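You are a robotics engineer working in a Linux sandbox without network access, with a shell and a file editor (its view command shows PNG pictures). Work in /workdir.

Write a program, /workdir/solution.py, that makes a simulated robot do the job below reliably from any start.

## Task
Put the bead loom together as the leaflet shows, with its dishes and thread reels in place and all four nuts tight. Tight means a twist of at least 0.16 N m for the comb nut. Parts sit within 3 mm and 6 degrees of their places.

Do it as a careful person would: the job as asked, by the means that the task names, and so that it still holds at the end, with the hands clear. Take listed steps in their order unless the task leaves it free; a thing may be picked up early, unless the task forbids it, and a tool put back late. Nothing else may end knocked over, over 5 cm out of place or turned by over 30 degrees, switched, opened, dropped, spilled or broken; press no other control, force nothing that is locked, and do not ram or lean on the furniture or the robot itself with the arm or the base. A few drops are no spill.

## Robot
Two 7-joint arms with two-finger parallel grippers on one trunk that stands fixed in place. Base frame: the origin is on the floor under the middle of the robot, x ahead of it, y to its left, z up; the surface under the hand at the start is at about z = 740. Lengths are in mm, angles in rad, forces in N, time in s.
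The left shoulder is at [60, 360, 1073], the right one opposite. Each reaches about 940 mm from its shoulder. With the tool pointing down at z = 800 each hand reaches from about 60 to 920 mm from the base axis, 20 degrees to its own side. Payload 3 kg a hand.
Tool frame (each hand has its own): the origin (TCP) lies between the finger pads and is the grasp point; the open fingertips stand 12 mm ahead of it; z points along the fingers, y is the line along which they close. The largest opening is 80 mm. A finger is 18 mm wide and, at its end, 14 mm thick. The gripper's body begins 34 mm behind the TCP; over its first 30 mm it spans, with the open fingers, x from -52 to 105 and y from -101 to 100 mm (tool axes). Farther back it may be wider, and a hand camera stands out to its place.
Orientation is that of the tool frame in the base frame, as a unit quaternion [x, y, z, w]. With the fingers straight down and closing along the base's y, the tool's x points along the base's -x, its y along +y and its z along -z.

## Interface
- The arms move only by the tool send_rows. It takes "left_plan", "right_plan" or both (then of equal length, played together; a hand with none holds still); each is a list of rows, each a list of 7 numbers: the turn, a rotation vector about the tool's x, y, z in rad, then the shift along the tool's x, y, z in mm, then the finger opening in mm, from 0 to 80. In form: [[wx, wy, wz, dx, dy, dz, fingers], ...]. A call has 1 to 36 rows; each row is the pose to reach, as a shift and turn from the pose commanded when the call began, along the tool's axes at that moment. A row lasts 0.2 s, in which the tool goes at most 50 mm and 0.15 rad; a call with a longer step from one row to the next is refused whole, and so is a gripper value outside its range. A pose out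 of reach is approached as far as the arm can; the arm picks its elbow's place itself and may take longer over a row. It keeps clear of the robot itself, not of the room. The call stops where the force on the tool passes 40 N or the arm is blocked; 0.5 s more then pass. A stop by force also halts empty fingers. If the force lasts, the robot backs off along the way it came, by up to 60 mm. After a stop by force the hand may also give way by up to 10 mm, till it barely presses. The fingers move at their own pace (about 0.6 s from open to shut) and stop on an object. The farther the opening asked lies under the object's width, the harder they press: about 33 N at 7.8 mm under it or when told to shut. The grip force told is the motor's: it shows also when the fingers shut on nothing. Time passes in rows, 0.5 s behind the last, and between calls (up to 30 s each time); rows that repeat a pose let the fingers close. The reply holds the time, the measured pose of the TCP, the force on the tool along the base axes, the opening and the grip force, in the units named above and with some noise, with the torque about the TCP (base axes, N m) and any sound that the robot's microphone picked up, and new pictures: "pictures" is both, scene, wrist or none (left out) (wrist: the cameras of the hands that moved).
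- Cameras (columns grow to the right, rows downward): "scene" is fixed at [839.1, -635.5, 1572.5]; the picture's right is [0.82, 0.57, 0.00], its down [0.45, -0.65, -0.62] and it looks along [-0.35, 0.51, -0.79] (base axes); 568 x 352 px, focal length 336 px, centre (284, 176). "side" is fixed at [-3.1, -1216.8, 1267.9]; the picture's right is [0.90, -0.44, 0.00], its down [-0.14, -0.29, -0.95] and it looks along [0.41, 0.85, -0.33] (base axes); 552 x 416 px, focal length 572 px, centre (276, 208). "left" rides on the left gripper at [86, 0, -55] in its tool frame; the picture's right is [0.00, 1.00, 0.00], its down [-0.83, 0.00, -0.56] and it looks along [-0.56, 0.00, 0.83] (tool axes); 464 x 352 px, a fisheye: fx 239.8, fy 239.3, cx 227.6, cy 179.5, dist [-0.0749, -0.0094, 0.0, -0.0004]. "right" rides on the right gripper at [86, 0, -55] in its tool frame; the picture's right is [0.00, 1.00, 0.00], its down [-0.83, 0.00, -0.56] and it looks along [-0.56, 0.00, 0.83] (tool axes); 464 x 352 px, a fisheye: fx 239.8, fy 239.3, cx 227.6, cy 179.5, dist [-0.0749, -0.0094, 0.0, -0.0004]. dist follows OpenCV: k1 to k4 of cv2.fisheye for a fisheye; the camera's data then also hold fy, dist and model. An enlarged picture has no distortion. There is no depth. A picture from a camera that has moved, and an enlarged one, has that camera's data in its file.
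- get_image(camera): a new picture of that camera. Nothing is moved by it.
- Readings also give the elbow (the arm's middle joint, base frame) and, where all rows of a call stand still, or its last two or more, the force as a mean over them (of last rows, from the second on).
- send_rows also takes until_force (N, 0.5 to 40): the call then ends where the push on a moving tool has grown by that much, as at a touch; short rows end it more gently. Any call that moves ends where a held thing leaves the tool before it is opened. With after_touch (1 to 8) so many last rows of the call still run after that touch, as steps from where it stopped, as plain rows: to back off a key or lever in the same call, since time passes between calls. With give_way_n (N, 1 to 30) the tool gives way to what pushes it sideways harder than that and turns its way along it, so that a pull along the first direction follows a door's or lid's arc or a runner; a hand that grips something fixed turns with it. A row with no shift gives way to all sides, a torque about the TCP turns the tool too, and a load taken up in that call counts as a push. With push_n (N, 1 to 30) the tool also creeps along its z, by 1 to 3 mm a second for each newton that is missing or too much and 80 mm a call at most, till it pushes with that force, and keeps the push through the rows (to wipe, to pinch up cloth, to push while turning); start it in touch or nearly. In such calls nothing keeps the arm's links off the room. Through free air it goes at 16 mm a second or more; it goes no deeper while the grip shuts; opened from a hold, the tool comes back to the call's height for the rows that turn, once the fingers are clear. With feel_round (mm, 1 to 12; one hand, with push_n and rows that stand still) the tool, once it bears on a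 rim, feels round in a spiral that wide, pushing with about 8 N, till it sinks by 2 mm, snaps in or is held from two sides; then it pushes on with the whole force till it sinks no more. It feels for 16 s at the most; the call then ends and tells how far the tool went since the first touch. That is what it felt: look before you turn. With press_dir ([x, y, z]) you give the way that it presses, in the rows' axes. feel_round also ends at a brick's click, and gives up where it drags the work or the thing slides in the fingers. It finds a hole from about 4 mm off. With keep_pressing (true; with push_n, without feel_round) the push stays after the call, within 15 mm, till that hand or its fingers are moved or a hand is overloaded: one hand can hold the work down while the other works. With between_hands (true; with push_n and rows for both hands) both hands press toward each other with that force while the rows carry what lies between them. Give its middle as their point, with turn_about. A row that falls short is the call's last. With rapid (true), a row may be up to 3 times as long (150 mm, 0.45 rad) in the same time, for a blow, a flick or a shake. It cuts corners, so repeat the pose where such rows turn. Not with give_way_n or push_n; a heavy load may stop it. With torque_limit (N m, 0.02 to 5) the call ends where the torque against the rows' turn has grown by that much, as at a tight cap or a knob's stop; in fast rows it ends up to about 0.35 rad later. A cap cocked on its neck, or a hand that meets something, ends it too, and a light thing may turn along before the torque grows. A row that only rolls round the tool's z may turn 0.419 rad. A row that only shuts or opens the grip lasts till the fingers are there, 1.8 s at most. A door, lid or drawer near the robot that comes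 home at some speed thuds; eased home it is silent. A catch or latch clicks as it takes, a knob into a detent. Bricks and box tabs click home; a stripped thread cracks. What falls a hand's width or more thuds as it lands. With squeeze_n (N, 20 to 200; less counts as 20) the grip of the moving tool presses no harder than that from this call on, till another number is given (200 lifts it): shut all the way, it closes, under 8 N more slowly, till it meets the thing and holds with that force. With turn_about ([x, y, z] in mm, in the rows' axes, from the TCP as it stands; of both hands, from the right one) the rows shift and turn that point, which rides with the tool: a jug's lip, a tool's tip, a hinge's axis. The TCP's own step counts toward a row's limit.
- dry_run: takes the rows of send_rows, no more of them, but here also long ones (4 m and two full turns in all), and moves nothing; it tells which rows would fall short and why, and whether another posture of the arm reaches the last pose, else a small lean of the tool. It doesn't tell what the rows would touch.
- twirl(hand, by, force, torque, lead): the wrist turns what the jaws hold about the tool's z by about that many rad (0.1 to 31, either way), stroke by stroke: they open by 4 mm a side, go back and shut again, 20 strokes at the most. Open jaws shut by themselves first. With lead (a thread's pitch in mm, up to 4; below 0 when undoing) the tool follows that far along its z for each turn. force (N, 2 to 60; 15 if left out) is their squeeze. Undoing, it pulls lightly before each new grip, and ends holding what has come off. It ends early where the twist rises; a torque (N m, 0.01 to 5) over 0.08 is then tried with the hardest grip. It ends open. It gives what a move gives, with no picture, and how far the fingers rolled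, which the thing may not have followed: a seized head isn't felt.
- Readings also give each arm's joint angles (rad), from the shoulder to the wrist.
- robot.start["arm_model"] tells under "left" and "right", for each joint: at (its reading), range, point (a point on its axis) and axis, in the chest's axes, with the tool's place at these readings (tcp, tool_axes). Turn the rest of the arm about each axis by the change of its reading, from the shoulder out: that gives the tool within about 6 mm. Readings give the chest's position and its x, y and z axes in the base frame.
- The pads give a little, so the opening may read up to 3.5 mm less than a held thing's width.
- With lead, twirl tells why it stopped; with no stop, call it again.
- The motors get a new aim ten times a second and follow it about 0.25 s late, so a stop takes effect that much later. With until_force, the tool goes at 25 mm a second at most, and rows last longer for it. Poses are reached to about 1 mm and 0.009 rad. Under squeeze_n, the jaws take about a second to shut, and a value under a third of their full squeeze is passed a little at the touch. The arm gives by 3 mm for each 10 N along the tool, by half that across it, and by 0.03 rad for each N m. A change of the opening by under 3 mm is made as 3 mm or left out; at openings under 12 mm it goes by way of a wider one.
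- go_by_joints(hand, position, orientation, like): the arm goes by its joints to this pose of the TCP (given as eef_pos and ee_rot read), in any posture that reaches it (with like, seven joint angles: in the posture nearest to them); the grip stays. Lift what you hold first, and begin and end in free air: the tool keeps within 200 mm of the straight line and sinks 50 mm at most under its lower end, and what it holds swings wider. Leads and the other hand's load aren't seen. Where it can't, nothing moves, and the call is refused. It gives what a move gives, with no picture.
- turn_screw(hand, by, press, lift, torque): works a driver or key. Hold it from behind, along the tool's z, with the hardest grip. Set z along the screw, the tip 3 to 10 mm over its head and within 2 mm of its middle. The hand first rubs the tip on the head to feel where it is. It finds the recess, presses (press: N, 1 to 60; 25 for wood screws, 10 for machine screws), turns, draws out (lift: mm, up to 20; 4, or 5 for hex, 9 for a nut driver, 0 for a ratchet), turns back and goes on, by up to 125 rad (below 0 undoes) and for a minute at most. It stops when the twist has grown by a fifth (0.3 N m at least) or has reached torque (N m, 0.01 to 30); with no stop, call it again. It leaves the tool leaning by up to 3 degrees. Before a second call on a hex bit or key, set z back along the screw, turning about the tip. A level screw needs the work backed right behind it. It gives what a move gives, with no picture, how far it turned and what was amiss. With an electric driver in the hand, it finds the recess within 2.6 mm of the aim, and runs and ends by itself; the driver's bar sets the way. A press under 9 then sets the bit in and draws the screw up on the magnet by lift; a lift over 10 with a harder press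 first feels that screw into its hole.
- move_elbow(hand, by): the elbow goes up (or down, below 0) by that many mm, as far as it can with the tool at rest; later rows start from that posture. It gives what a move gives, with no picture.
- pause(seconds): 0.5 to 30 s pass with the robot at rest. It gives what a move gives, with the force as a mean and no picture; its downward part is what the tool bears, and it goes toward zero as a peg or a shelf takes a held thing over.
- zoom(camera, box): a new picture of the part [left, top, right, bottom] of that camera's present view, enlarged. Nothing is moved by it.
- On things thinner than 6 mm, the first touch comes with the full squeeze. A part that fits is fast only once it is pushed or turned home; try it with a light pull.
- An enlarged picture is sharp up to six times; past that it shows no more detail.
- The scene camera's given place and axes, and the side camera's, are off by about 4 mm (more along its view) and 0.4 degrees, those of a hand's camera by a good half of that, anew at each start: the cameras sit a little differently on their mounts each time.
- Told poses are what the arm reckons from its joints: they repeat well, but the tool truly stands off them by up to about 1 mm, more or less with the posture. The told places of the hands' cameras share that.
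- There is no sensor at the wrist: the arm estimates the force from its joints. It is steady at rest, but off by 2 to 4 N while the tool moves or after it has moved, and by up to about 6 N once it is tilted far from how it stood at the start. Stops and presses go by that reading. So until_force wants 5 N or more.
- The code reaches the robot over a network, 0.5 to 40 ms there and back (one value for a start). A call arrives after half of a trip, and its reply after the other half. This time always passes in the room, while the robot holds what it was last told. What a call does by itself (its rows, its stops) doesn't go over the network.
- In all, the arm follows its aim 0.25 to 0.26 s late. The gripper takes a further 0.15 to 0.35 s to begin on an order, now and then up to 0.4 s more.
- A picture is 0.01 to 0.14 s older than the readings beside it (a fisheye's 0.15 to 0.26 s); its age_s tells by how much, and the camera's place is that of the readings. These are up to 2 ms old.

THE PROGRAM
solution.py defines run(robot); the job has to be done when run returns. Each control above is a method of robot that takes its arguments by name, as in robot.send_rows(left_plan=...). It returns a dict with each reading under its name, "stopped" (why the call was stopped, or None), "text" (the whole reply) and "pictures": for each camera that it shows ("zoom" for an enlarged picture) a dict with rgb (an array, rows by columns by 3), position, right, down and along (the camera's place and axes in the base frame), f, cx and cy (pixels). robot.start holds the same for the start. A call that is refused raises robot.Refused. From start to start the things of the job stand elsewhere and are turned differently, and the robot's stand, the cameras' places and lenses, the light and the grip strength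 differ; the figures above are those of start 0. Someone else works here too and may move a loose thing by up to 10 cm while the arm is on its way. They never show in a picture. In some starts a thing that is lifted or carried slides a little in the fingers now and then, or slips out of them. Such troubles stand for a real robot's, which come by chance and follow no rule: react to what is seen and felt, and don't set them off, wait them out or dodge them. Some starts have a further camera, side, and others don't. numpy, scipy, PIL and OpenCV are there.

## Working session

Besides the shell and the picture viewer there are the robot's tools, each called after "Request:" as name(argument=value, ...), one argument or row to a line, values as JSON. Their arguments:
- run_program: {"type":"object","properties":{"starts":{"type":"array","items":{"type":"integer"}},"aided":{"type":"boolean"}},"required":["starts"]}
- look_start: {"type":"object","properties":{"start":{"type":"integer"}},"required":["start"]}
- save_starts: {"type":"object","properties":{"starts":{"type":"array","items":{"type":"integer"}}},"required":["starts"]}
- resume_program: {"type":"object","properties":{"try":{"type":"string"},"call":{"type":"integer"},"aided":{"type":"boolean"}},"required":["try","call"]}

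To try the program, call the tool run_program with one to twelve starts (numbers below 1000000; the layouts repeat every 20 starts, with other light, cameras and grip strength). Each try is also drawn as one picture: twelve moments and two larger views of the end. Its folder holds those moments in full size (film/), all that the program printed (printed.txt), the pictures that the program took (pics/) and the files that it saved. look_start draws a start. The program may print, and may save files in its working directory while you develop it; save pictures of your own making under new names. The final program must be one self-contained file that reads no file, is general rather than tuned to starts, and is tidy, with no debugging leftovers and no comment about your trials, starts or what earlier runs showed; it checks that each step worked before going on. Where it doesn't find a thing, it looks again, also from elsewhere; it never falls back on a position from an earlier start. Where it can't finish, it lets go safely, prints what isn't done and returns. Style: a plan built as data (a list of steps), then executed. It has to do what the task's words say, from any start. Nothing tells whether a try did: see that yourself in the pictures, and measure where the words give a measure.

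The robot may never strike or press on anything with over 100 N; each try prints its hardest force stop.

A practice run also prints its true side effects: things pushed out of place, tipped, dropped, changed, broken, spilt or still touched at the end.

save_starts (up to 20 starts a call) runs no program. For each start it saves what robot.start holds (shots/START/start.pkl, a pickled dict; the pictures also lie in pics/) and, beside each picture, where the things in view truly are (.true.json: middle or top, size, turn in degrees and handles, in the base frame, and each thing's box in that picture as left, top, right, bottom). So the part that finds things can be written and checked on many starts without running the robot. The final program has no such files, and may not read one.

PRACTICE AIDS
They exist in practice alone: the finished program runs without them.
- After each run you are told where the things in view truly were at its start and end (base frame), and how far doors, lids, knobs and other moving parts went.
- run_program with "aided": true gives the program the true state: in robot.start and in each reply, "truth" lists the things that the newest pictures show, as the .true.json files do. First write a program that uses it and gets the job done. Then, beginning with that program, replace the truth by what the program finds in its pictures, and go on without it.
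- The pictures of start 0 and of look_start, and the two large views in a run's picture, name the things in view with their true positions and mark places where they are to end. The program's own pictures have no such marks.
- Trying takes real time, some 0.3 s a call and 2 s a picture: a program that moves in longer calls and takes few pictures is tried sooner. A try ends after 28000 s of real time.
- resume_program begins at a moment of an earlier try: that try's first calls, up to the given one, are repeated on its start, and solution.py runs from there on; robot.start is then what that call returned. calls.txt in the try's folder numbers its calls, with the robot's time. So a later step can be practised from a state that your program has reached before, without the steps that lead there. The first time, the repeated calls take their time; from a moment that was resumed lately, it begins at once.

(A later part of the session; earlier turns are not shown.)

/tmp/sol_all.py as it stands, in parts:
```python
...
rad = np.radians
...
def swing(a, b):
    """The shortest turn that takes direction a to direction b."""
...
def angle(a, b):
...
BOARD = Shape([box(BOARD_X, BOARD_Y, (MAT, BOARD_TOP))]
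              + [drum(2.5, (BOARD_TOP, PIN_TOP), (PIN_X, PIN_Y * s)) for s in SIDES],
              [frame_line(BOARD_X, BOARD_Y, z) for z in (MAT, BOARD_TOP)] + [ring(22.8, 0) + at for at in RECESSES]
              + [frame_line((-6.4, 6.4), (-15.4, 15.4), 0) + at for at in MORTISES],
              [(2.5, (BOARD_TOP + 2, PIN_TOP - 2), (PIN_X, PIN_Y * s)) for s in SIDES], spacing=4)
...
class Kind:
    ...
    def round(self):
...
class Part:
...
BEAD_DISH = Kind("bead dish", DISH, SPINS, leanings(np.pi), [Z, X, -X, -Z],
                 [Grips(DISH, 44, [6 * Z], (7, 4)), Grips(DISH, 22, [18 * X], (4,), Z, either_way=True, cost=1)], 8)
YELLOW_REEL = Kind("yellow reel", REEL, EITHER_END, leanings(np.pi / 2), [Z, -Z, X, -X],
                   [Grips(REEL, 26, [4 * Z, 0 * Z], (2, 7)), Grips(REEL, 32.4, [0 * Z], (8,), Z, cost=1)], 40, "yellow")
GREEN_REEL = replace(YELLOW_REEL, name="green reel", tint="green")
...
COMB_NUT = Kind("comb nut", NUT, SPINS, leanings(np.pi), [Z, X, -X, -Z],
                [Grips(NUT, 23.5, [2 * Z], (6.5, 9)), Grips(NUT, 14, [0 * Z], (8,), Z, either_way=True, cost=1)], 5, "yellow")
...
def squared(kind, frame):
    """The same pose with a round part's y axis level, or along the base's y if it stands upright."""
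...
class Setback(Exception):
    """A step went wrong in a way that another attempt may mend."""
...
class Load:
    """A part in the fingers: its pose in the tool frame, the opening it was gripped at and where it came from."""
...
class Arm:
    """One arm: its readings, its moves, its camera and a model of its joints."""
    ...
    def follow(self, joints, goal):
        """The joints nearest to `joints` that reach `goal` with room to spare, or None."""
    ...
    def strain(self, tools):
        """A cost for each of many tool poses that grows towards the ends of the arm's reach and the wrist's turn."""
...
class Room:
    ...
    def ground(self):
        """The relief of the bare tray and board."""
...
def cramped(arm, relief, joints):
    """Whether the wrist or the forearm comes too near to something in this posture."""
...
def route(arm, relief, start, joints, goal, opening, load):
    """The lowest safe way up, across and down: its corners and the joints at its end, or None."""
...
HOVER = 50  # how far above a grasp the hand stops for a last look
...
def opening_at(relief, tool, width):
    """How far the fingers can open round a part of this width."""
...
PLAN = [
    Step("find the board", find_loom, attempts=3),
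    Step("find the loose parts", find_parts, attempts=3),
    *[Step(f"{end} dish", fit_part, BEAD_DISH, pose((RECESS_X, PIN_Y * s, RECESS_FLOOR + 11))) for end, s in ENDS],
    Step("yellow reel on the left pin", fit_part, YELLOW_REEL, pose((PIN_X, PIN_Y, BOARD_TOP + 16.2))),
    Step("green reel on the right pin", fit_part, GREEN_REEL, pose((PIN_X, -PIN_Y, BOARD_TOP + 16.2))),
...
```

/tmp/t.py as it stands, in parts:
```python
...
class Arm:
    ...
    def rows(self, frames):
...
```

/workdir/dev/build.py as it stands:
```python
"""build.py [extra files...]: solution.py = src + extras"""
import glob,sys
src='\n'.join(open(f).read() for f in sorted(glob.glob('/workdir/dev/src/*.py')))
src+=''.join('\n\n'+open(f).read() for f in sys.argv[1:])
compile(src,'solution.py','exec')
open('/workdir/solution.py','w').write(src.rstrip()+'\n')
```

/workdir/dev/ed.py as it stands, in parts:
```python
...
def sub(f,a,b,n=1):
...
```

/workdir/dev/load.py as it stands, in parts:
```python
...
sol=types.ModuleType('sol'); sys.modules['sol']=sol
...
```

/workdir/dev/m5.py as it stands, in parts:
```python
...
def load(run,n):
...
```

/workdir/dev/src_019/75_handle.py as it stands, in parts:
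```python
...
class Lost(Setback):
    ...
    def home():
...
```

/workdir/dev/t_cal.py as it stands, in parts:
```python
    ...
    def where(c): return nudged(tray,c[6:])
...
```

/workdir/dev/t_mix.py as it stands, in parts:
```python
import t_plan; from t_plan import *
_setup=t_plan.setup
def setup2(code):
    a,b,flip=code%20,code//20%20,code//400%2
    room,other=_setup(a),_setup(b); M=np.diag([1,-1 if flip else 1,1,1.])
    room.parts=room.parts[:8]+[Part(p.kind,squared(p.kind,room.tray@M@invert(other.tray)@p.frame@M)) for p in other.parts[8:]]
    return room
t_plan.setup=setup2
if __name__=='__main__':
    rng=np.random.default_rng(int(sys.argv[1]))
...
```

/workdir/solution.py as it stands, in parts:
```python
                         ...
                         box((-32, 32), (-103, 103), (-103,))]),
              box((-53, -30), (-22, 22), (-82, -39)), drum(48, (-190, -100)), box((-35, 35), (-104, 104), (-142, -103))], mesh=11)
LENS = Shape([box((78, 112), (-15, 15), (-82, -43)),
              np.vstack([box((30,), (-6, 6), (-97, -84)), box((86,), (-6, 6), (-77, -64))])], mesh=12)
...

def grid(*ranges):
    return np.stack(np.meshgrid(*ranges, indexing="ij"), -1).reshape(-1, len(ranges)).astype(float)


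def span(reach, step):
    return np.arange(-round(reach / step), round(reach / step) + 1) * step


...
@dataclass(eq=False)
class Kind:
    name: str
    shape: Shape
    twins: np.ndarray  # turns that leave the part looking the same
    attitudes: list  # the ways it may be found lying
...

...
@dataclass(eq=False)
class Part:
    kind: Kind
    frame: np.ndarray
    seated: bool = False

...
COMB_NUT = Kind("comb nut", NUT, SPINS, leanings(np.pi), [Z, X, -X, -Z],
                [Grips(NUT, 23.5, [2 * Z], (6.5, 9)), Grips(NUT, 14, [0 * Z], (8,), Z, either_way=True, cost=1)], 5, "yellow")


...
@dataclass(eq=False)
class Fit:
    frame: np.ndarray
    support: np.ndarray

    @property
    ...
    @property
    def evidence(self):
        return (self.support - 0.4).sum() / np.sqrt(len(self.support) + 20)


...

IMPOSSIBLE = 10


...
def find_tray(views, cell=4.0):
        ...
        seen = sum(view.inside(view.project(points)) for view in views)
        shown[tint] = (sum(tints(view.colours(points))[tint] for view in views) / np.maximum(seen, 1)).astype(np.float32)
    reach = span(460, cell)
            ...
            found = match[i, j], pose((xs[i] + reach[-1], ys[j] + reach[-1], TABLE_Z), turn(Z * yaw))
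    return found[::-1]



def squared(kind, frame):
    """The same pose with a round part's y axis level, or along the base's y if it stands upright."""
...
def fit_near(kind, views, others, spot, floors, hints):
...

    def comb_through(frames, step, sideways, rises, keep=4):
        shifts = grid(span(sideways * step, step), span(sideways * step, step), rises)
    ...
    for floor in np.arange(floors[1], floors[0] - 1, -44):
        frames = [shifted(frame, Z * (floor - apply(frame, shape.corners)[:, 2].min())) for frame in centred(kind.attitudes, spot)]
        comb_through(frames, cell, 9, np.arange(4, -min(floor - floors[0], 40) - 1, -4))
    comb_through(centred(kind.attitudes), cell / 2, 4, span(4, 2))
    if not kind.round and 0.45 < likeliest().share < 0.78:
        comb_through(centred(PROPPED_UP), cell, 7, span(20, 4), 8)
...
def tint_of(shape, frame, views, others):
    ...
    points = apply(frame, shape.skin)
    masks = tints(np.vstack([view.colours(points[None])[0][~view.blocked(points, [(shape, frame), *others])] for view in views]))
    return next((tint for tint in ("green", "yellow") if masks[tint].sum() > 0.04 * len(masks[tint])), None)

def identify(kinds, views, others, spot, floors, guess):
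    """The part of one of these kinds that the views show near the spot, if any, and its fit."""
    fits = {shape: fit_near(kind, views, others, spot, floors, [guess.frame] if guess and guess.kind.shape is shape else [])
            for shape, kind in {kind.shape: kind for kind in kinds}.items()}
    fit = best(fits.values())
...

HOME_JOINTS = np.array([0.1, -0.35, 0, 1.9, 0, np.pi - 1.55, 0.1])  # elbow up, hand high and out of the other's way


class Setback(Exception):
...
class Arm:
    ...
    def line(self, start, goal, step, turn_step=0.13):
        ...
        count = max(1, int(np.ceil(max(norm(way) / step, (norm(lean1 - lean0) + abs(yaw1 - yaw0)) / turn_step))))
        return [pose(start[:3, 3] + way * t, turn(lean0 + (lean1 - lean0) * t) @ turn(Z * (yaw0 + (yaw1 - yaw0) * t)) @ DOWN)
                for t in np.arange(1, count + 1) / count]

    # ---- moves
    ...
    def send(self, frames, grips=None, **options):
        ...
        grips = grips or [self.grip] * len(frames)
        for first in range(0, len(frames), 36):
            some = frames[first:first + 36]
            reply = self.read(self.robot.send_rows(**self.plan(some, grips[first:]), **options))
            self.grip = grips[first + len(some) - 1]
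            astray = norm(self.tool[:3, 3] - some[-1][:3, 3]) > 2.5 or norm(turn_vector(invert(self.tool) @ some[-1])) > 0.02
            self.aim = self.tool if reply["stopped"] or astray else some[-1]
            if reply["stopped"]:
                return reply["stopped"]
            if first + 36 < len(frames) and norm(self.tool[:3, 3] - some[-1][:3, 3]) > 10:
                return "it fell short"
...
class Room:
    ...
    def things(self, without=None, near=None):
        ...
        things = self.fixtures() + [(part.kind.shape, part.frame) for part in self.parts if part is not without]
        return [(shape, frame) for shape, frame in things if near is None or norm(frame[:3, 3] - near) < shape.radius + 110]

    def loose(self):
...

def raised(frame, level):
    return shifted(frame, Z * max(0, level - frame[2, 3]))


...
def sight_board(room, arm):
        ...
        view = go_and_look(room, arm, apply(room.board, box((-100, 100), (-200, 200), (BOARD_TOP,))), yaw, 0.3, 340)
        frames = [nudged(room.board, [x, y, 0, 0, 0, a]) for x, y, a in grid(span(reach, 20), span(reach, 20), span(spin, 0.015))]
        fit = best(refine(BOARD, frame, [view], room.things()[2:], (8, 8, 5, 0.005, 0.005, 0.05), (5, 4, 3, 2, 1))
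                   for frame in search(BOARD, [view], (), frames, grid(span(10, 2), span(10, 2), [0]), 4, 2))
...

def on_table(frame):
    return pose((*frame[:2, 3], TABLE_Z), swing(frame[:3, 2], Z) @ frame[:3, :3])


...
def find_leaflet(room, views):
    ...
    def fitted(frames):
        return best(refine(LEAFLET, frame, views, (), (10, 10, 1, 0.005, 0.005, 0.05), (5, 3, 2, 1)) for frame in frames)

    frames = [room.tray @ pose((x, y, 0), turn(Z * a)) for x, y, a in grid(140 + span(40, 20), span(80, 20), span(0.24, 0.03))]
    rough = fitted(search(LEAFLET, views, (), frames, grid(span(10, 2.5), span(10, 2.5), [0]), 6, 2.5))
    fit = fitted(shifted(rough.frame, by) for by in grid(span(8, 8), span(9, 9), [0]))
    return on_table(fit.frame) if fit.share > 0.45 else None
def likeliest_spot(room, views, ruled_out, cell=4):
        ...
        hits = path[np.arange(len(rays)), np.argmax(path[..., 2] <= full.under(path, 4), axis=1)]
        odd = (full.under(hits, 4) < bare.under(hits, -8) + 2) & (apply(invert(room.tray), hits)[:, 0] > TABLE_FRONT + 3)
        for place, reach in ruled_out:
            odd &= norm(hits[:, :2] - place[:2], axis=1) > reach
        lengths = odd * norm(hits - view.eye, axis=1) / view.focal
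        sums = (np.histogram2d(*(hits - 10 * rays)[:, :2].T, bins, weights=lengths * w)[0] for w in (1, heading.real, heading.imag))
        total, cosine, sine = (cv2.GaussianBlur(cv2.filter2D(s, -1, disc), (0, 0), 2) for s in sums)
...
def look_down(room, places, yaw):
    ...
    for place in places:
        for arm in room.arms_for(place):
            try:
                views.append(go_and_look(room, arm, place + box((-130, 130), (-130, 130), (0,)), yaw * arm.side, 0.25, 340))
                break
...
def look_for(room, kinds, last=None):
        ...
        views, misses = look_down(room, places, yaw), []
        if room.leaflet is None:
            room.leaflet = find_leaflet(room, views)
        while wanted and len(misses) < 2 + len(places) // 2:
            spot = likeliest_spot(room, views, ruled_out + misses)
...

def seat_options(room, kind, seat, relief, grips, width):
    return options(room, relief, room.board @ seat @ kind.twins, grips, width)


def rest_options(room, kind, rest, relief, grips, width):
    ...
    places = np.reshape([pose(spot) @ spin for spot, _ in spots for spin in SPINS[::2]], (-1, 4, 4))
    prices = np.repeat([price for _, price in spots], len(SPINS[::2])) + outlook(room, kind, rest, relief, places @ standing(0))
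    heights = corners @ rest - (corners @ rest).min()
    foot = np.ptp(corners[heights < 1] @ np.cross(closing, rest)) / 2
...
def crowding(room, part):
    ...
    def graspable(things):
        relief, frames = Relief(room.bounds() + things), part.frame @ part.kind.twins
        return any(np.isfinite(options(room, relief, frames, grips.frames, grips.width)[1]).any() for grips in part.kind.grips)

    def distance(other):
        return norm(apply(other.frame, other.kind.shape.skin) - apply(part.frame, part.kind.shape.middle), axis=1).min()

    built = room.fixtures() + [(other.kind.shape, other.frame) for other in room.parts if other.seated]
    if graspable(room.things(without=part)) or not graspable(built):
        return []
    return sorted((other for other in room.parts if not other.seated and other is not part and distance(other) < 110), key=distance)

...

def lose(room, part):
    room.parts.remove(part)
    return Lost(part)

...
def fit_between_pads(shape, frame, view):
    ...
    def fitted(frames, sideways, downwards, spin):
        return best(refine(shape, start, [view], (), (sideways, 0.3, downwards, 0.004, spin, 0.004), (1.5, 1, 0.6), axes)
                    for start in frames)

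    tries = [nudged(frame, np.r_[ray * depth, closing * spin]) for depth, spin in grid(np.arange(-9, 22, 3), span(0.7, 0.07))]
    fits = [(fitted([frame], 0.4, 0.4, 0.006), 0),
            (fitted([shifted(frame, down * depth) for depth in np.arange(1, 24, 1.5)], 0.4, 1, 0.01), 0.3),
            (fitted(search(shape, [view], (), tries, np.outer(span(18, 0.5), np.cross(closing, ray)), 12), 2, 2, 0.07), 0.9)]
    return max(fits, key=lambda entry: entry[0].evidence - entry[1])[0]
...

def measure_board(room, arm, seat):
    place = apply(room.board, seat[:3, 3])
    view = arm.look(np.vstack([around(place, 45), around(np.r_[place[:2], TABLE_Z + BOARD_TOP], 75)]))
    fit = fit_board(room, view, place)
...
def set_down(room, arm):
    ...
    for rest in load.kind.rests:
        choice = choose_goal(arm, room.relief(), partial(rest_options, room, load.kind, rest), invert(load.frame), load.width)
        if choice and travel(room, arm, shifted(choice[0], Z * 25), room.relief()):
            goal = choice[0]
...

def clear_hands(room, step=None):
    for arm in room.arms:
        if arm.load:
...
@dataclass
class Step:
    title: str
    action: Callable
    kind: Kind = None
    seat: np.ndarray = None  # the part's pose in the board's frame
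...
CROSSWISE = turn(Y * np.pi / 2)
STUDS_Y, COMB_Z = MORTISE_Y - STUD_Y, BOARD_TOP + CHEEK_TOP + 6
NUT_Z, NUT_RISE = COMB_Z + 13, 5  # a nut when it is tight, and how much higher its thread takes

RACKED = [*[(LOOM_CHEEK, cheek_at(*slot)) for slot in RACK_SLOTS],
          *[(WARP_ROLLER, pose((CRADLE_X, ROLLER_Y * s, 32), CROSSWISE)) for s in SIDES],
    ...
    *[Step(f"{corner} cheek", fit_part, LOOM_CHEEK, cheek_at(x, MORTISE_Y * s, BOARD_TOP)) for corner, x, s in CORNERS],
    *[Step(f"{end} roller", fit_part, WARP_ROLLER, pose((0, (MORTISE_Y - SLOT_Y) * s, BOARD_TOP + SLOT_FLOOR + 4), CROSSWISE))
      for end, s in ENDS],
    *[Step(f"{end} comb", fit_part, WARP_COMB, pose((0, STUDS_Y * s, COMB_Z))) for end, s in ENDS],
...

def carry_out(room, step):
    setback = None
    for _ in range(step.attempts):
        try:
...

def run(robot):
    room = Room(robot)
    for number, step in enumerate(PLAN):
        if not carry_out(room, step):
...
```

```bash
cd /workdir/dev; cat > _e.py <<'E'
from ed import *
sub('20_shapes','''              box((-53, -30), (-22, 22), (-82, -39)), drum(48, (-190, -100)), box((-35, 35), (-104, 104), (-142, -103))], mesh=11)''',
'''              box((-53, -30), (-22, 22), (-82, -39)), drum(48, (-190, -100)),
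              box((-35, 35), (-104, 104), (-142, -103))], mesh=11)''')
sub('25_kinds','''                [Grips(NUT, 23.5, [2 * Z], (6.5, 9)), Grips(NUT, 14, [0 * Z], (8,), Z, either_way=True, cost=1)], 5, "yellow")''',
'''                [Grips(NUT, 23.5, [2 * Z], (6.5, 9)),
                 Grips(NUT, 14, [0 * Z], (8,), Z, either_way=True, cost=1)], 5, "yellow")''')
sub('35_find','''        shown[tint] = (sum(tints(view.colours(points))[tint] for view in views) / np.maximum(seen, 1)).astype(np.float32)''',
'''        tinted = sum(tints(view.colours(points))[tint] for view in views)
        shown[tint] = (tinted / np.maximum(seen, 1)).astype(np.float32)''')
sub('35_find','''    return found[::-1]



''','''    return found[::-1]


''')
sub('35_find','''IMPOSSIBLE = 10
''','''
# ------------------------------------------------------------ finding things

IMPOSSIBLE = 10  # the awkwardness of a pose that a part can't have
''')
sub('35_find','''        frames = [shifted(frame, Z * (floor - apply(frame, shape.corners)[:, 2].min())) for frame in centred(kind.attitudes, spot)]
        comb_through(frames, cell, 9, np.arange(4, -min(floor - floors[0], 40) - 1, -4))
    comb_through(centred(kind.attitudes), cell / 2, 4, span(4, 2))''','''        frames = [shifted(frame, Z * (floor - apply(frame, shape.corners)[:, 2].min()))
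                  for frame in centred(kind.attitudes, spot)]
        try_poses(frames, cell, 9, np.arange(4, -min(floor - floors[0], 40) - 1, -4))
    try_poses(centred(kind.attitudes), cell / 2, 4, span(4, 2))''')
sub('35_find','comb_through','try_poses',0)
sub('35_find','''    masks = tints(np.vstack([view.colours(points[None])[0][~view.blocked(points, [(shape, frame), *others])] for view in views]))''',
'''    masks = tints(np.vstack([view.colours(points[None])[0][~view.blocked(points, [(shape, frame), *others])]
                             for view in views]))''')
sub('35_find','''    fits = {shape: fit_near(kind, views, others, spot, floors, [guess.frame] if guess and guess.kind.shape is shape else [])
''','''    hints = {guess.kind.shape: [guess.frame]} if guess else {}
    fits = {shape: fit_near(kind, views, others, spot, floors, hints.get(shape, []))
''')
sub('40_arm','''        return [pose(start[:3, 3] + way * t, turn(lean0 + (lean1 - lean0) * t) @ turn(Z * (yaw0 + (yaw1 - yaw0) * t)) @ DOWN)
''','''        return [pose(start[:3, 3] + way * t,
                     turn(lean0 + (lean1 - lean0) * t) @ turn(Z * (yaw0 + (yaw1 - yaw0) * t)) @ DOWN)
''')
sub('40_arm','''            astray = norm(self.tool[:3, 3] - some[-1][:3, 3]) > 2.5 or norm(turn_vector(invert(self.tool) @ some[-1])) > 0.02
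''','''            miss = invert(self.tool) @ some[-1]
            astray = norm(miss[:3, 3]) > 2.5 or norm(turn_vector(miss)) > 0.02
''')
sub('40_arm','''            if first + 36 < len(frames) and norm(self.tool[:3, 3] - some[-1][:3, 3]) > 10:''','''            if first + MOST_ROWS < len(frames) and norm(miss[:3, 3]) > 10:''')
sub('40_arm','''range(0, len(frames), 36)''','''range(0, len(frames), MOST_ROWS)''')
sub('40_arm','''frames[first:first + 36]''','''frames[first:first + MOST_ROWS]''')
sub('40_arm','''out of the other's way
''','''out of the other's way
MOST_ROWS = 36  # in one call
''')
sub('50_room','''        return [(shape, frame) for shape, frame in things if near is None or norm(frame[:3, 3] - near) < shape.radius + 110]''',
'''        return [(shape, frame) for shape, frame in things
                if near is None or norm(frame[:3, 3] - near) < shape.radius + 110]''')
sub('50_room','''def raised(frame, level):
''','''def raised(frame, level):
    """The frame lifted to this height, unless it is higher already."""
''')
sub('60_survey','''        frames = [nudged(room.board, [x, y, 0, 0, 0, a]) for x, y, a in grid(span(reach, 20), span(reach, 20), span(spin, 0.015))]''',
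'''        frames = [nudged(room.board, [x, y, 0, 0, 0, a])
                  for x, y, a in grid(span(reach, 20), span(reach, 20), span(spin, 0.015))]''')
sub('60_survey','''def on_table(frame):
''','''def on_table(frame):
    """The frame set level at the table's height."""
''')
sub('60_survey','''        return best(refine(LEAFLET, frame, views, (), (10, 10, 1, 0.005, 0.005, 0.05), (5, 3, 2, 1)) for frame in frames)

    frames = [room.tray @ pose((x, y, 0), turn(Z * a)) for x, y, a in grid(140 + span(40, 20), span(80, 20), span(0.24, 0.03))]''',
'''        return best(refine(LEAFLET, frame, views, (), (10, 10, 1, 0.005, 0.005, 0.05), (5, 3, 2, 1))
                    for frame in frames)

    frames = [room.tray @ pose((x, y, 0), turn(Z * a))
              for x, y, a in grid(140 + span(40, 20), span(80, 20), span(0.24, 0.03))]''')
sub('60_survey','''        odd = (full.under(hits, 4) < bare.under(hits, -8) + 2) & (apply(invert(room.tray), hits)[:, 0] > TABLE_FRONT + 3)
''','''        odd = full.under(hits, 4) < bare.under(hits, -8) + 2
        odd &= apply(invert(room.tray), hits)[:, 0] > TABLE_FRONT + 3
''')
sub('60_survey','''        sums = (np.histogram2d(*(hits - 10 * rays)[:, :2].T, bins, weights=lengths * w)[0] for w in (1, heading.real, heading.imag))''',
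'''        sums = (np.histogram2d(*(hits - 10 * rays)[:, :2].T, bins, weights=lengths * weight)[0]
                for weight in (1, heading.real, heading.imag))''')
sub('60_survey','''        for arm in room.arms_for(place):
            try:
                views.append(go_and_look(room, arm, place + box((-130, 130), (-130, 130), (0,)), yaw * arm.side, 0.25, 340))''',
'''        patch = place + box((-130, 130), (-130, 130), (0,))
        for arm in room.arms_for(place):
            try:
                views.append(go_and_look(room, arm, patch, yaw * arm.side, 0.25, 340))''')
sub('60_survey','''        if room.leaflet is None:
            room.leaflet = find_leaflet(room, views)
''','''        if not views:
            continue
        if room.leaflet is None:
            room.leaflet = find_leaflet(room, views)
''')
sub('70_choose','''    prices = np.repeat([price for _, price in spots], len(SPINS[::2])) + outlook(room, kind, rest, relief, places @ standing(0))''',
'''    prices = np.repeat([price for _, price in spots], len(SPINS[::2]))
    prices = prices + outlook(room, kind, rest, relief, places @ standing(0))''')
sub('70_choose','''def seat_options(room, kind, seat, relief, grips, width):
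''','''def seat_options(room, kind, seat, relief, grips, width):
    """The options for putting a part into its seat."""
''')
sub('70_choose','''        return any(np.isfinite(options(room, relief, frames, grips.frames, grips.width)[1]).any() for grips in part.kind.grips)

    def distance(other):
        return norm(apply(other.frame, other.kind.shape.skin) - apply(part.frame, part.kind.shape.middle), axis=1).min()
''','''        return any(np.isfinite(options(room, relief, frames, grips.frames, grips.width)[1]).any()
                   for grips in part.kind.grips)

    def distance(other):
        return norm(apply(other.frame, other.kind.shape.skin) - apply(part.frame, part.kind.shape.middle), axis=1).min()
''')
sub('70_choose','''    return sorted((other for other in room.parts if not other.seated and other is not part and distance(other) < 110), key=distance)''',
'''    near = [other for other in room.parts if not other.seated and other is not part and distance(other) < 110]
    return sorted(near, key=distance)''')
sub('75_handle','''        return best(refine(shape, start, [view], (), (sideways, 0.3, downwards, 0.004, spin, 0.004), (1.5, 1, 0.6), axes)
                    for start in frames)

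    tries = [nudged(frame, np.r_[ray * depth, closing * spin]) for depth, spin in grid(np.arange(-9, 22, 3), span(0.7, 0.07))]
''','''        spread = (sideways, 0.3, downwards, 0.004, spin, 0.004)
        return best(refine(shape, start, [view], (), spread, (1.5, 1, 0.6), axes) for start in frames)

    tries = [nudged(frame, np.r_[ray * depth, closing * spin])
             for depth, spin in grid(np.arange(-9, 22, 3), span(0.7, 0.07))]
    across = np.outer(span(18, 0.5), np.cross(closing, ray))
''')
sub('75_handle','''tries, np.outer(span(18, 0.5), np.cross(closing, ray)), 12)''','''tries, across, 12)''')
sub('75_handle','''        choice = choose_goal(arm, room.relief(), partial(rest_options, room, load.kind, rest), invert(load.frame), load.width)
''','''        goal_options = partial(rest_options, room, load.kind, rest)
        choice = choose_goal(arm, room.relief(), goal_options, invert(load.frame), load.width)
''')
sub('75_handle','''def lose(room, part):
''','''def lose(room, part):
    """Forget where the part lies.  Returns the setback that has it looked for."""
''')
sub('75_handle','''def measure_board(room, arm, seat):
''','''def measure_board(room, arm, seat):
    """Measure the board anew round the seat that the hand is over."""
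''')
sub('80_plan','''    *[Step(f"{end} roller", fit_part, WARP_ROLLER, pose((0, (MORTISE_Y - SLOT_Y) * s, BOARD_TOP + SLOT_FLOOR + 4), CROSSWISE))
      for end, s in ENDS],''','''    *[Step(f"{end} roller", fit_part, WARP_ROLLER, pose((0, SLOTS_Y * s, ROLLER_Z), CROSSWISE)) for end, s in ENDS],''')
sub('80_plan','''STUDS_Y, COMB_Z =''','''SLOTS_Y, ROLLER_Z = MORTISE_Y - SLOT_Y, BOARD_TOP + SLOT_FLOOR + 4
STUDS_Y, COMB_Z =''')
sub('80_plan','''RACKED = [''','''# What the tray's racks are made to hold.  Each part is checked by sight before it is taken, and sought if it is gone.
RACKED = [''')
sub('80_plan','''def clear_hands(room, step=None):
''','''def clear_hands(room, step):
    """Put down whatever is still held, and take both hands home."""
''')
sub('80_plan','''class Step:
''','''class Step:
    """One entry of the plan: what to do, with which kind of part and where."""

''')
sub('80_plan','''def carry_out(room, step):
''','''def carry_out(room, step):
    """Work at the step until it is done or its attempts are used up.  Returns whether it is done."""
''')
sub('80_plan','''def run(robot):
''','''def run(robot):
    """Carry out the plan; if a step can't be done, clear the hands and say what is left."""
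''')
sub('25_kinds','''class Kind:
''','''class Kind:
    """What all parts of one sort have in common."""

''')
sub('25_kinds','''class Part:
''','''class Part:
    """A part on the table or the board, and its pose in the base frame."""

''')
sub('25_kinds','''def grid(*ranges):
''','''def grid(*ranges):
    """All combinations of the ranges' values, as rows."""
''')
sub('25_kinds','''def span(reach, step):
''','''def span(reach, step):
    """Values from -reach to reach, with zero among them."""
''')
sub('30_vision','''class Fit:
''','''class Fit:
    """A pose found in pictures, and how well each expected edge point is borne out there."""

''')
sub('30_vision','''    def evidence(self):
''','''    def evidence(self):
        """A score for comparing fits that show different numbers of edges."""
''')
E
python _e.py; cd ..; python dev/build.py; awk 'length>120{print FILENAME":"FNR": "length}' solution.py; grep -n -B2 -A3 'finding things' solution.py; grep -n -B3 '^# -----' solution.py | grep -c '^[0-9]*-$'; grep -n -B2 '^# -----' solution.py | awk -F'[-:]' 'length($0)>8 && !/# ---/' ; cat /tmp/t_mix.txt | grep -E 'FAIL|LOOP|Error' | cut -c1-300; wc -l /tmp/t_mix.txt
```

```text
571-
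572-
573:# ------------------------------------------------------------ finding things
574-
575-IMPOSSIBLE = 10  # the awkwardness of a pose that a part can't have
576-
29
16-from scipy.spatial.transform import Rotation
4 /tmp/t_mix.txt
```

```bash
sleep 570; wc -l /tmp/t_mix.txt; grep -E 'FAIL|LOOP|Error' /tmp/t_mix.txt | cut -c1-330
```

```text
54 /tmp/t_mix.txt
251 25s di:l0.3(0,0) di:r0.3(0,0) re:r0.7(0,0) re:l3.9(7,58)~1[24]r0.4(0,0) ch:l0.3(0,0) ch:l0.5(0,0) ch:r0.3(0,0) ch:r0.5(0,0) ro:l1.3(0,0) ro:r1.3(8,8) co:l0.5(0,0) co:r0.5(0,0) nu:l0.7(0,0) nu:r0.9(0,0) nu:r0.8(2,0) nu:FAIL[ 92. 170.   7.]
```

```bash
sleep 570; wc -l /tmp/t_mix.txt; grep -E 'FAIL|LOOP|Error' /tmp/t_mix.txt | cut -c1-330
```

```text
80 /tmp/t_mix.txt
251 25s di:l0.3(0,0) di:r0.3(0,0) re:r0.7(0,0) re:l3.9(7,58)~1[24]r0.4(0,0) ch:l0.3(0,0) ch:l0.5(0,0) ch:r0.3(0,0) ch:r0.5(0,0) ro:l1.3(0,0) ro:r1.3(8,8) co:l0.5(0,0) co:r0.5(0,0) nu:l0.7(0,0) nu:r0.9(0,0) nu:r0.8(2,0) nu:FAIL[ 92. 170.   7.]
```

```bash
cd /workdir/dev; cat > t_x.py <<'E'
from t_mix import *
for s in range(20):
    r=setup2(s+20*s); d=invert(r.tray)@r.leaflet
    print(s,r.tray[:2,3],d[:2,3].round(),np.degrees(turn_vector(d)[2]).round(), s in L, [tuple(apply(invert(r.tray),p.frame[:3,3]).round()) for p in r.parts[8:] if apply(invert(r.tray),p.frame[:3,3])[0]>80].__repr__().replace('np.float64',''))
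E
OMP_NUM_THREADS=1 python t_x.py; grep -h leaflet ../runs/01[78]_start1*/log.txt | cut -c1-90
```

```text
0 [595. -65.] [128. -21.] -1.0 True []
1 [695.  35.] [125.   0.] 0.0 False [((110.0), (342.0), (7.0))]
2 [545. -65.] [125.   0.] 0.0 False [((121.0), (-304.0), (7.0))]
3 [545. -15.] [114. -45.] 3.0 True [((126.0), (249.0), (8.0)), ((116.0), (-342.0), (7.0))]
4 [495. -65.] [120.  12.] 3.0 True [((93.0), (-282.0), (11.0))]
5 [545.  35.] [125.   0.] 0.0 False []
6 [495.  35.] [138.  48.] -4.0 True [((120.0), (-319.0), (7.0))]
7 [545. -65.] [125.   0.] 0.0 False [((106.0), (251.0), (7.0)), ((103.0), (-295.0), (7.0))]
8 [595. -65.] [141.  34.] -4.0 True []
9 [595. -65.] [125.   0.] 0.0 False []
10 [495. -15.] [128.  15.] -7.0 True [((89.0), (-279.0), (12.0))]
11 [595. -65.] [102.  -0.] 1.0 True [((88.0), (258.0), (20.0))]
12 [645.  35.] [128. -21.] -1.0 True [((92.0), (170.0), (7.0))]
13 [495.  35.] [138.   1.] 4.0 True []
14 [595. -65.] [125.   0.] 0.0 False []
15 [545. -15.] [142. -53.] 2.0 True [((89.0), (-245.0), (19.0))]
16 [645.  85.] [125.   0.] 0.0 False [((104.0), (-293.0), (7.0))]
17 [595.  85.] [137. -11.] 2.0 True [((94.0), (98.0), (16.0)), ((94.0), (-309.0), (8.0))]
18 [495. -65.] [125.   0.] 0.0 False []
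19 [545.  35.] [125.   0.] 0.0 False [((134.0), (-289.0), (7.0))]
   87.7 #85 v18 leaflet [126.76 -24.32   0.  ] [-0.   -0.   -0.94]
   88.5 #83 v18 leaflet [140.53 -30.53   0.  ] [-0.   -0.   -6.17]
   89.0 #85 v18 leaflet [135.72  32.41   0.  ] [ 0.   0.  -2.5]
   86.4 #85 v18 leaflet [113.27 -45.15   0.  ] [-0.   -0.    2.84]
   86.7 #84 v18 leaflet [119.93  10.57   0.  ] [ 0.   -0.    3.27]
   81.6 #82 v18 leaflet [125.37   5.3    0.  ] [ 0.    0.   -5.87]
   81.6 #82 v18 leaflet [137.61  48.04   0.  ] [ 0.   -0.   -4.41]
   86.5 #85 v18 leaflet [121.45 -19.55   0.  ] [ 0.   -0.   -3.36]
   86.4 #85 v18 leaflet [141.39  34.14   0.  ] [ 0.   -0.   -4.64]
   87.3 #85 v18 leaflet [139.09 -28.51   0.  ] [-0.   -0.   -7.32]
   86.6 #84 v18 leaflet [127.47  12.5    0.  ] [-0.   -0.   -6.35]
   86.9 #85 v18 leaflet [100.12  -0.88   0.  ] [-0.   -0.    0.24]
   84.7 #83 v18 leaflet [127.62 -21.75   0.  ] [-0.   -0.   -0.34]
   83.8 #82 v18 leaflet [137.88   2.05   0.  ] [-0.   -0.    4.05]
   87.4 #85 v18 leaflet [135.35  48.39   0.  ] [ 0.   -0.   -5.79]
   86.6 #84 v18 leaflet [141.1 -52.    0. ] [-0.    0.    1.55]
   82.6 #82 v18 leaflet [136.27  -2.44   0.  ] [ 0.   -0.    0.29]
   82.6 #82 v18 leaflet [137.47 -10.71   0.  ] [-0.    0.    2.52]
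   87.6 #84 v18 leaflet [130.26 -95.97   0.  ] [-0.    0.    7.97]
   85.1 #82 v18 leaflet [110.83 -22.09   0.  ] [ 0.   -0.   -3.29]
```

```bash
cd /workdir/dev; cat > t_x.py <<'E'
from t_plan import *
from scipy.spatial import cKDTree
for s in range(20):
    r=setup(s); out=[]
    for p in r.parts[8:]:
        pts=apply(p.frame,p.kind.shape.skin)[:,:2]
        o=np.vstack([apply(q.frame,q.kind.shape.skin) for q in r.parts if q is not p]+[apply(r.board,BOARD.skin)]+[apply(r.leaflet,LEAFLET.skin)]*(s in L))[:,:2]
        q=apply(invert(r.tray),p.frame[:3,3]); out.append(f"{p.kind.name.split()[-1][0]}({q[0]:.0f},{q[1]:.0f}|{np.degrees(angle(p.frame[:3,2],Z)):.0f})={cKDTree(o).query(pts)[0].min():.0f}")
    print(s,*out)
E
OMP_NUM_THREADS=1 python t_x.py
```

```text
0 d(-211,19|26)=124 r(-91,-300|0)=19 d(77,-273|0)=18 r(-4,303|0)=19 n(-60,311|0)=32 n(-199,347|0)=80 n(-169,-379|60)=88 n(54,-399|0)=44
1 n(-128,395|0)=97 n(110,342|0)=57 d(-225,309|0)=49 d(-215,10|22)=95 n(-165,-110|0)=43 r(-100,-131|0)=24 n(-23,-257|0)=30 r(-225,-360|0)=99
2 r(-92,424|0)=51 n(-16,414|0)=51 n(-235,190|0)=43 r(-119,132|0)=41 d(-225,114|0)=43 d(-228,-158|0)=39 n(-19,-283|0)=37 n(121,-304|0)=68
3 d(-187,-10|0)=80 r(-237,-248|90)=46 d(-223,-128|17)=53 r(-127,-120|0)=51 n(126,249|0)=71 n(42,383|90)=30 n(116,-342|0)=63 n(-230,-360|0)=87
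4 d(-190,-33|0)=106 r(4,-396|0)=43 d(-18,-229|0)=25 r(-223,324|0)=68 n(-210,160|30)=33 n(23,407|0)=50 n(70,-355|0)=19 n(93,-282|90)=45
5 r(-221,230|0)=37 n(-93,158|0)=17 d(-209,146|29)=30 n(-141,99|0)=47 d(-139,-25|0)=55 n(-186,-116|0)=60 n(-4,-252|0)=22 r(-180,-332|0)=56
6 d(-221,-28|17)=67 r(-219,-289|0)=40 d(-211,-139|26)=36 r(-198,139|0)=31 n(-191,84|0)=31 n(-140,34|0)=48 n(-28,-310|0)=45 n(120,-319|0)=67
7 n(106,251|0)=54 r(-19,210|0)=34 d(-225,130|0)=55 n(-90,116|0)=16 r(-236,20|0)=54 d(-222,-69|17)=54 n(103,-295|0)=50 n(-232,-365|0)=108
8 d(-169,348|0)=32 r(-139,-88|0)=63 d(-222,57|0)=118 r(-106,323|0)=32 n(-211,254|51)=26 n(-21,200|0)=28 n(-180,-397|0)=38 n(-218,-349|0)=38
9 n(-103,380|33)=102 n(-210,191|50)=26 r(-187,8|0)=43 n(-225,-49|0)=43 d(-212,-149|24)=30 n(-17,-269|0)=37 d(-125,-340|0)=46 r(-194,-384|0)=46
10 d(-82,335|0)=20 r(-122,105|0)=46 d(-32,-322|0)=39 r(-27,331|0)=20 n(-222,195|0)=36 n(-24,227|0)=35 n(89,-279|58)=40 n(-168,-400|0)=121
11 d(88,258|31)=25 r(-223,-66|90)=20 d(-226,64|0)=95 r(-206,407|0)=136 n(50,396|0)=40 n(-17,286|0)=34 n(-16,-202|0)=30 n(-213,-111|90)=20
12 d(-162,-59|0)=36 r(-216,77|0)=90 d(-100,123|0)=16 r(0,397|90)=39 n(92,170|0)=21 n(-220,339|0)=80 n(-185,-124|0)=36 n(75,-252|2)=23
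13 d(-223,90|0)=87 r(-165,-419|0)=80 d(-223,-44|0)=90 r(-51,361|0)=33 n(-66,417|0)=33 n(-236,237|0)=51 n(-235,-238|0)=50 n(-230,-336|0)=74
14 n(-230,358|0)=40 d(-156,357|0)=40 n(-214,191|0)=28 r(-233,29|0)=98 d(-147,-73|0)=44 n(-230,-153|0)=54 r(-148,-153|0)=20 n(-159,-349|0)=70
15 d(-196,137|0)=33 r(-126,-389|0)=67 d(89,-245|27)=24 r(-219,-53|0)=128 n(-3,310|0)=20 n(3,239|19)=14 n(30,-416|1)=59 n(-210,-359|90)=67
16 n(-210,207|50)=26 r(-192,140|0)=37 n(-192,23|0)=81 d(-192,-92|0)=75 d(-215,-235|22)=19 n(104,-293|0)=51 r(-11,-319|0)=26 n(-212,-394|0)=125
17 d(-226,-263|0)=29 r(94,98|0)=19 d(-223,-132|17)=50 r(-167,400|0)=22 n(-32,215|0)=25 n(-214,395|0)=22 n(-120,-385|0)=107 n(94,-309|0)=41
18 r(-166,404|90)=121 n(19,398|0)=42 n(-25,325|0)=42 d(-113,114|0)=29 d(-132,-73|0)=48 n(-214,-160|0)=36 r(-7,-232|0)=22 n(-7,-294|0)=24
19 d(-14,247|0)=21 n(-223,240|0)=38 n(-236,175|0)=43 r(-190,37|0)=114 n(134,-289|0)=81 d(-16,-293|0)=23 r(-194,-297|0)=29 n(-123,-354|0)=66
```

```bash
cd /workdir/dev; cat > t_rand.py <<'E'
import t_plan; from t_plan import *
from scipy.spatial import cKDTree
_setup=t_plan.setup
def setup2(code):
    rng=np.random.default_rng(code); room=_setup(code%20); room.parts=room.parts[:8]
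    room.leaflet=room.tray@pose((rng.uniform(105,142),rng.uniform(-55,55),0),turn(Z*rad(rng.uniform(-7,7))))
    g=room.ground()
    for k in [BEAD_DISH]*2+[YELLOW_REEL,GREEN_REEL]+[COMB_NUT]*4:
        tree=cKDTree(np.vstack([apply(q.frame,q.kind.shape.skin) for q in room.parts]+[apply(room.board,BOARD.skin),apply(room.leaflet,LEAFLET.skin)])[:,:2])
        ax=turn(Z*rng.uniform(0,7))@turn(Y*np.pi/2*(k is not BEAD_DISH and rng.random()<0.15))
        while True:
            p=apply(room.tray,(rng.uniform(-236,135),rng.uniform(-420,420),0)); f=pose(p,ax); pts=apply(f,k.shape.skin); h=g.under(pts)
            if np.ptp(h)<1 and h.max()<755 and tree.query(pts[:,:2])[0].min()>16 and norm(p[:2]-[60,360*np.sign(p[1])])<760: break
        room.parts.append(Part(k,squared(k,shifted(f,Z*(h.max()-pts[:,2].min())))))
    return room
t_plan.setup=setup2
if __name__=='__main__':
    with Pool(2) as p:
        for r in p.imap(one,range(int(sys.argv[1]),int(sys.argv[2]))): print(r,flush=True)
E
(OMP_NUM_THREADS=1 nohup python t_rand.py 0 100 > /tmp/t_rand.txt 2>&1 &); sleep 575;  wc -l /tmp/t_rand.txt; grep -E 'FAIL|LOOP|Error' /tmp/t_rand.txt | sed 's/ch:.*co:[^ ]* //' | cut -c1-330
```

```text
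43 /tmp/t_rand.txt
2 28s di:r0.3(0,0) di:l1.2(15,15) re:l0.6(0,0) re:l1.3(8,8) nu:r0.5(0,0) nu:r0.4(0,0) nu:r4.6(0,0)~2[0]l3.8(8,58)~1[25]r0.5(0,0) nu:FAIL[ -30. -385.   12.]
5 18s di:l0.3(0,0) di:l1.5(15,15) re:l0.9(8,8) re:l1.3(15,15) nu:l0.8(0,0) nu:l1.2(0,0) nu:r1.1(0,0) nu:FAIL[   2. -330.   24.]
10 20s di:r0.8(0,0) di:l1.0(0,0) re:r1.0(8,8) re:FAIL[ 100. -230.   14.] nu:l0.6(0,0) nu:r0.6(0,0) nu:l0.8(0,0) nu:r1.1(8,8)
11 25s di:r0.8(0,0) di:FAIL[ 128. -248.   11.] re:r1.0(0,0) re:r0.6(0,0) nu:l0.6(0,0) nu:r0.7(0,0) nu:r1.0(0,0) nu:r1.0(15,15)
17 22s di:l0.4(0,0) di:FAIL[ -9. 199.  23.] re:r1.2(8,8) re:r0.7(8,8) nu:l0.5(0,0) nu:l0.5(15,15) nu:r0.7(0,0) nu:l2.8(30,60)
20 33s di:l0.6(0,0) di:l1.3(8,8) re:l0.9(0,0) re:l1.8(45,29)~1[16]r0.4(0,0) MOVE[94. 93.  7.]1.2 nu:l0.5(0,0) nu:l0.4(0,0) nu:r2.0(45,45) nu:FAIL[ 109. -253.   12.]
TypeError: cannot unpack non-iterable NoneType object
TypeError: cannot unpack non-iterable NoneType object
```

```bash
sleep 560;  wc -l /tmp/t_rand.txt; grep -E 'FAIL|LOOP|Error' /tmp/t_rand.txt | sed 's/ch:.*co:[^ ]* //' | cut -c1-330
```

```text
43 /tmp/t_rand.txt
2 28s di:r0.3(0,0) di:l1.2(15,15) re:l0.6(0,0) re:l1.3(8,8) nu:r0.5(0,0) nu:r0.4(0,0) nu:r4.6(0,0)~2[0]l3.8(8,58)~1[25]r0.5(0,0) nu:FAIL[ -30. -385.   12.]
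5 18s di:l0.3(0,0) di:l1.5(15,15) re:l0.9(8,8) re:l1.3(15,15) nu:l0.8(0,0) nu:l1.2(0,0) nu:r1.1(0,0) nu:FAIL[   2. -330.   24.]
10 20s di:r0.8(0,0) di:l1.0(0,0) re:r1.0(8,8) re:FAIL[ 100. -230.   14.] nu:l0.6(0,0) nu:r0.6(0,0) nu:l0.8(0,0) nu:r1.1(8,8)
11 25s di:r0.8(0,0) di:FAIL[ 128. -248.   11.] re:r1.0(0,0) re:r0.6(0,0) nu:l0.6(0,0) nu:r0.7(0,0) nu:r1.0(0,0) nu:r1.0(15,15)
17 22s di:l0.4(0,0) di:FAIL[ -9. 199.  23.] re:r1.2(8,8) re:r0.7(8,8) nu:l0.5(0,0) nu:l0.5(15,15) nu:r0.7(0,0) nu:l2.8(30,60)
20 33s di:l0.6(0,0) di:l1.3(8,8) re:l0.9(0,0) re:l1.8(45,29)~1[16]r0.4(0,0) MOVE[94. 93.  7.]1.2 nu:l0.5(0,0) nu:l0.4(0,0) nu:r2.0(45,45) nu:FAIL[ 109. -253.   12.]
TypeError: cannot unpack non-iterable NoneType object
TypeError: cannot unpack non-iterable NoneType object
```

```bash
cd /workdir/dev; pkill -f t_rand.py; cat > t_sim.py <<'E'
"""offline: the real step logic with perfect moves and sight"""
import t_plan,t_rand,t_mix; from t_plan import *
from scipy.spatial import cKDTree
out=[]
def travel_(room,arm,goal,relief,opening=None):
    opening=arm.opening if opening is None else opening
    for o in room.arms:
        if o is not arm or cramped(arm,relief,arm.joints): o.aim,o.joints=o.home; o.tool=o.aim
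    way=route(arm,relief,arm.aim,arm.joints,goal,opening,arm.load)
    if not way: return False
    arm.aim=arm.tool=goal; arm.joints=way[1]
    if not arm.load: arm.opening=opening
    return True
def go(self,goal,*a):
    j=self.follow(self.joints,goal); self.joints=self.joints if j is None else j; self.aim=self.tool=goal; return False
def set_grip(self,o): self.opening=o
def take_(room,g):
    arm,part=g.arm,g.part; goal=part.frame@g.twin@g.grip; opening=opening_at(room.relief(without=part),goal,g.width)
    points=apply(part.frame,part.kind.shape.corners*(1+7/part.kind.shape.radius))
    go_and_look(room,arm,points,arm.heading(goal)[1],0.12,130+part.kind.shape.radius,opening)
    if not travel_(room,arm,shifted(goal,Z*HOVER),room.relief(),opening):
        room.failed.append((goal,np.inf)); raise Setback('not over')
    room.parts.remove(part); arm.load=Load(part.kind,invert(g.grip),g.width,part.frame@g.twin); arm.opening=g.width-1; go(arm,shifted(goal,Z*24))
    out.append(f"{part.kind.name.split()[-1][:2]}{g.cost:.1f}({lean(goal)})" if g.cost>1.7 else part.kind.name.split()[-1][0])
def look_for_(room,kinds,last=None):
    k,f=last.kind,last.frame; out.append('!%s%s'%(k.name.split()[-1][:2],tuple(map(int,apply(invert(room.tray),f[:3,3])))))
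    if getattr(last,'fresh',0):
        r=max(k.rests,key=lambda r:f[2,:3]@r); ax=swing(f[:3,:3]@r,Z)@f[:3,:3]
        f=squared(k,pose((*f[:2,3],room.ground().under(f[:3,3])-(k.shape.corners@ax[2]).min()),ax))
    room.parts.append(Part(k,f))
_let=sol.let_go
def let_go_(room,arm):
    p=_let(room,arm); p.fresh=1; return p
def slide_(arm,goal,entry): go(arm,goal); return True
sol.travel=travel_; sol.take=take_; sol.look_for=look_for_; sol.let_go=let_go_; sol.slide_in=slide_
Arm.move=Arm.feel=Arm.trim=go; Arm.set_grip=set_grip; Arm.look=lambda s,p:None; Arm.wait=lambda s,t:None
sol.measure_load=lambda arm:True; sol.measure_board=sol.confirm=sol.print=lambda *a:None
def one(code):
    room=(t_rand.setup2 if sys.argv[1]=='r' else t_mix.setup2 if sys.argv[1]=='m' else t_rand._setup)(code); del out[:]; t0=time.time(); room.robot.Refused=KeyError
    for a in room.arms: a.home=a.aim,a.joints; a.tool=a.aim
    for st in PLAN:
        if st.action in(fit_part,free_nuts) and not carry_out(room,replace(st,attempts=8)):
            out.append('FAIL '+st.title); break
    o=[x for i,x in enumerate(out) if x!=out[i-1] or len(x)==1]
    return f'{code} {time.time()-t0:.0f}s '+' '.join(o)
if __name__=='__main__':
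    with Pool(2) as p:
        for r in p.imap(one,[int(a) for a in sys.argv[2:]]): print(r,flush=True)
E
sed -i 's/^_setup=t_plan.setup/_setup=setup/' t_rand.py t_mix.py; sed -i 's/^import t_plan,t_rand,t_mix; from t_plan import \*/from t_plan import *; import t_plan; _s=t_plan.setup; import t_rand; t_plan.setup=_s; import t_mix/' t_sim.py
OMP_NUM_THREADS=1 timeout 550 python t_sim.py r 2 5 10 11 17 20 43 44 2>&1 | cut -c1-330
```

```text
2 47s d d r r c c c c r r c c n n nu4.6(0) !nu(-140, 0, 17) nu3.8(8) !nu(-140, 0, 15) n !nu(-30, -384, 11) FAIL near right nut on its stud
5 36s d d r r c c c c r ro1.7(0) c c n n n !nu(1, -330, 23) FAIL near right nut on its stud
10 18s d d r !re(100, -230, 13) FAIL green reel on the right pin
11 35s d !di(127, -248, 11) FAIL right dish
17 12s d !di(-9, 198, 23) FAIL right dish
20 49s d d r r !re(-150, 30, 25) r n !nu(-150, 30, 13) c c c c r r c c n n nu2.0(45) !nu(109, -252, 11) FAIL near right nut on its stud
43 26s d d r r c c c c r r c c n n n nu2.5(38)
44 31s d d r r c c c c r r c c n n n n
```

```bash
cd /workdir/dev; cat > t_box.py <<'E'
"""share of random resting places with no grasp"""
from t_plan import *
from scipy.spatial import cKDTree
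def scene(code,title):
    rng=np.random.default_rng(code); room=setup(code%20); room.parts=room.parts[:8]
    room.leaflet=room.tray@pose((rng.uniform(105,142),rng.uniform(-55,55),0),turn(Z*rad(rng.uniform(-7,7))))
    tree=cKDTree(np.vstack([apply(q.frame,q.kind.shape.skin) for q in room.parts]+[apply(room.board,BOARD.skin),apply(room.leaflet,LEAFLET.skin)])[:,:2])
    if title=='nut': room.parts=[Part(s.kind,room.board@s.seat,True) for s in PLAN if s.action is fit_part and s.kind is not COMB_NUT]
    return rng,room,tree
def sample(rng,room,tree,g,k,side):
    ax=turn(Z*rng.uniform(0,7))@turn(Y*np.pi/2*side)
    while True:
        p=apply(room.tray,(rng.uniform(-236,135),rng.uniform(-420,420),0)); f=pose(p,ax); pts=apply(f,k.shape.skin); h=g.under(pts)
        if np.ptp(h)<1 and h.max()<755 and tree.query(pts[:,:2])[0].min()>16 and norm(p[:2]-[60,360*np.sign(p[1])])<760: break
    return Part(k,squared(k,shifted(f,Z*(h.max()-pts[:,2].min()))))
def can(room,rel,part):
    for grips in part.kind.grips:
        tools,cost=options(room,rel,part.frame@part.kind.twins,grips.frames,grips.width)
        if any(np.isfinite(cost+a.strain(tools)).any() for a in room.arms): return True
    return False
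CASES=[('dish',BEAD_DISH,0),('reel',YELLOW_REEL,0),('reel',YELLOW_REEL,1),('nut0',COMB_NUT,0),('nut0',COMB_NUT,1),('nut',COMB_NUT,0),('nut',COMB_NUT,1)]
def one(a):
    code,c=a; title,k,side=CASES[c]; rng,room,tree=scene(code,title); g=room.ground(); rel=room.relief(); bad=[]
    for _ in range(20):
        part=sample(rng,room,tree,g,k,side)
        if not can(room,rel,part): bad.append((code,part.frame,tuple(map(int,apply(invert(room.tray),part.frame[:3,3])[:2]))))
    return bad
if __name__=='__main__':
    R={}
    with Pool(2) as p:
        for c in range(len(CASES)):
            R[c]=bad=sum(p.map(one,[(code,c) for code in range(20)]),[]); print(CASES[c][0],CASES[c][2],len(bad),'of 400',*[b[2] for b in bad[:24]],flush=True)
    pickle.dump(R,open('dev/box.pkl','wb'))
E
time OMP_NUM_THREADS=1 timeout 570 python t_box.py
```

```text
dish 0 2 of 400 (-9, 198) (130, -202)
reel 0 0 of 400
reel 1 13 of 400 (-10, 192) (-16, -201) (-17, -273) (101, 224) (122, -264) (101, -293) (121, -308) (-10, 270) (127, -248) (-16, -222) (-9, -225) (120, -217) (-12, 269)
nut0 0 0 of 400
nut0 1 39 of 400 (109, -323) (1, 296) (-48, 390) (98, -19) (38, -384) (-5, -220) (-209, 168) (97, -114) (-58, 385) (-218, -245) (125, -293) (101, 224) (-178, 383) (-138, 384) (90, 8) (1, 203) (114, 339) (128, 239) (91, 346) (67, 320) (-3, -210) (96, -225) (-209, -310) (127, -248)
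nut 0 5 of 400 (-10, 192) (-5, -220) (106, -145) (106, -130) (-9, 198)
nut 1 34 of 400 (1, 296) (-48, 390) (98, -19) (38, -384) (-5, -220) (-209, 168) (97, -114) (-58, 385) (106, -145) (-218, -245) (95, -116) (101, 224) (-178, 383) (-138, 384) (90, 8) (1, 203) (-10, -232) (91, 346) (67, 320) (-3, -210) (96, -225) (-209, -310) (40, -386) (94, 163)
real	9m2.485s
user	14m2.740s
sys	2m15.623s
```

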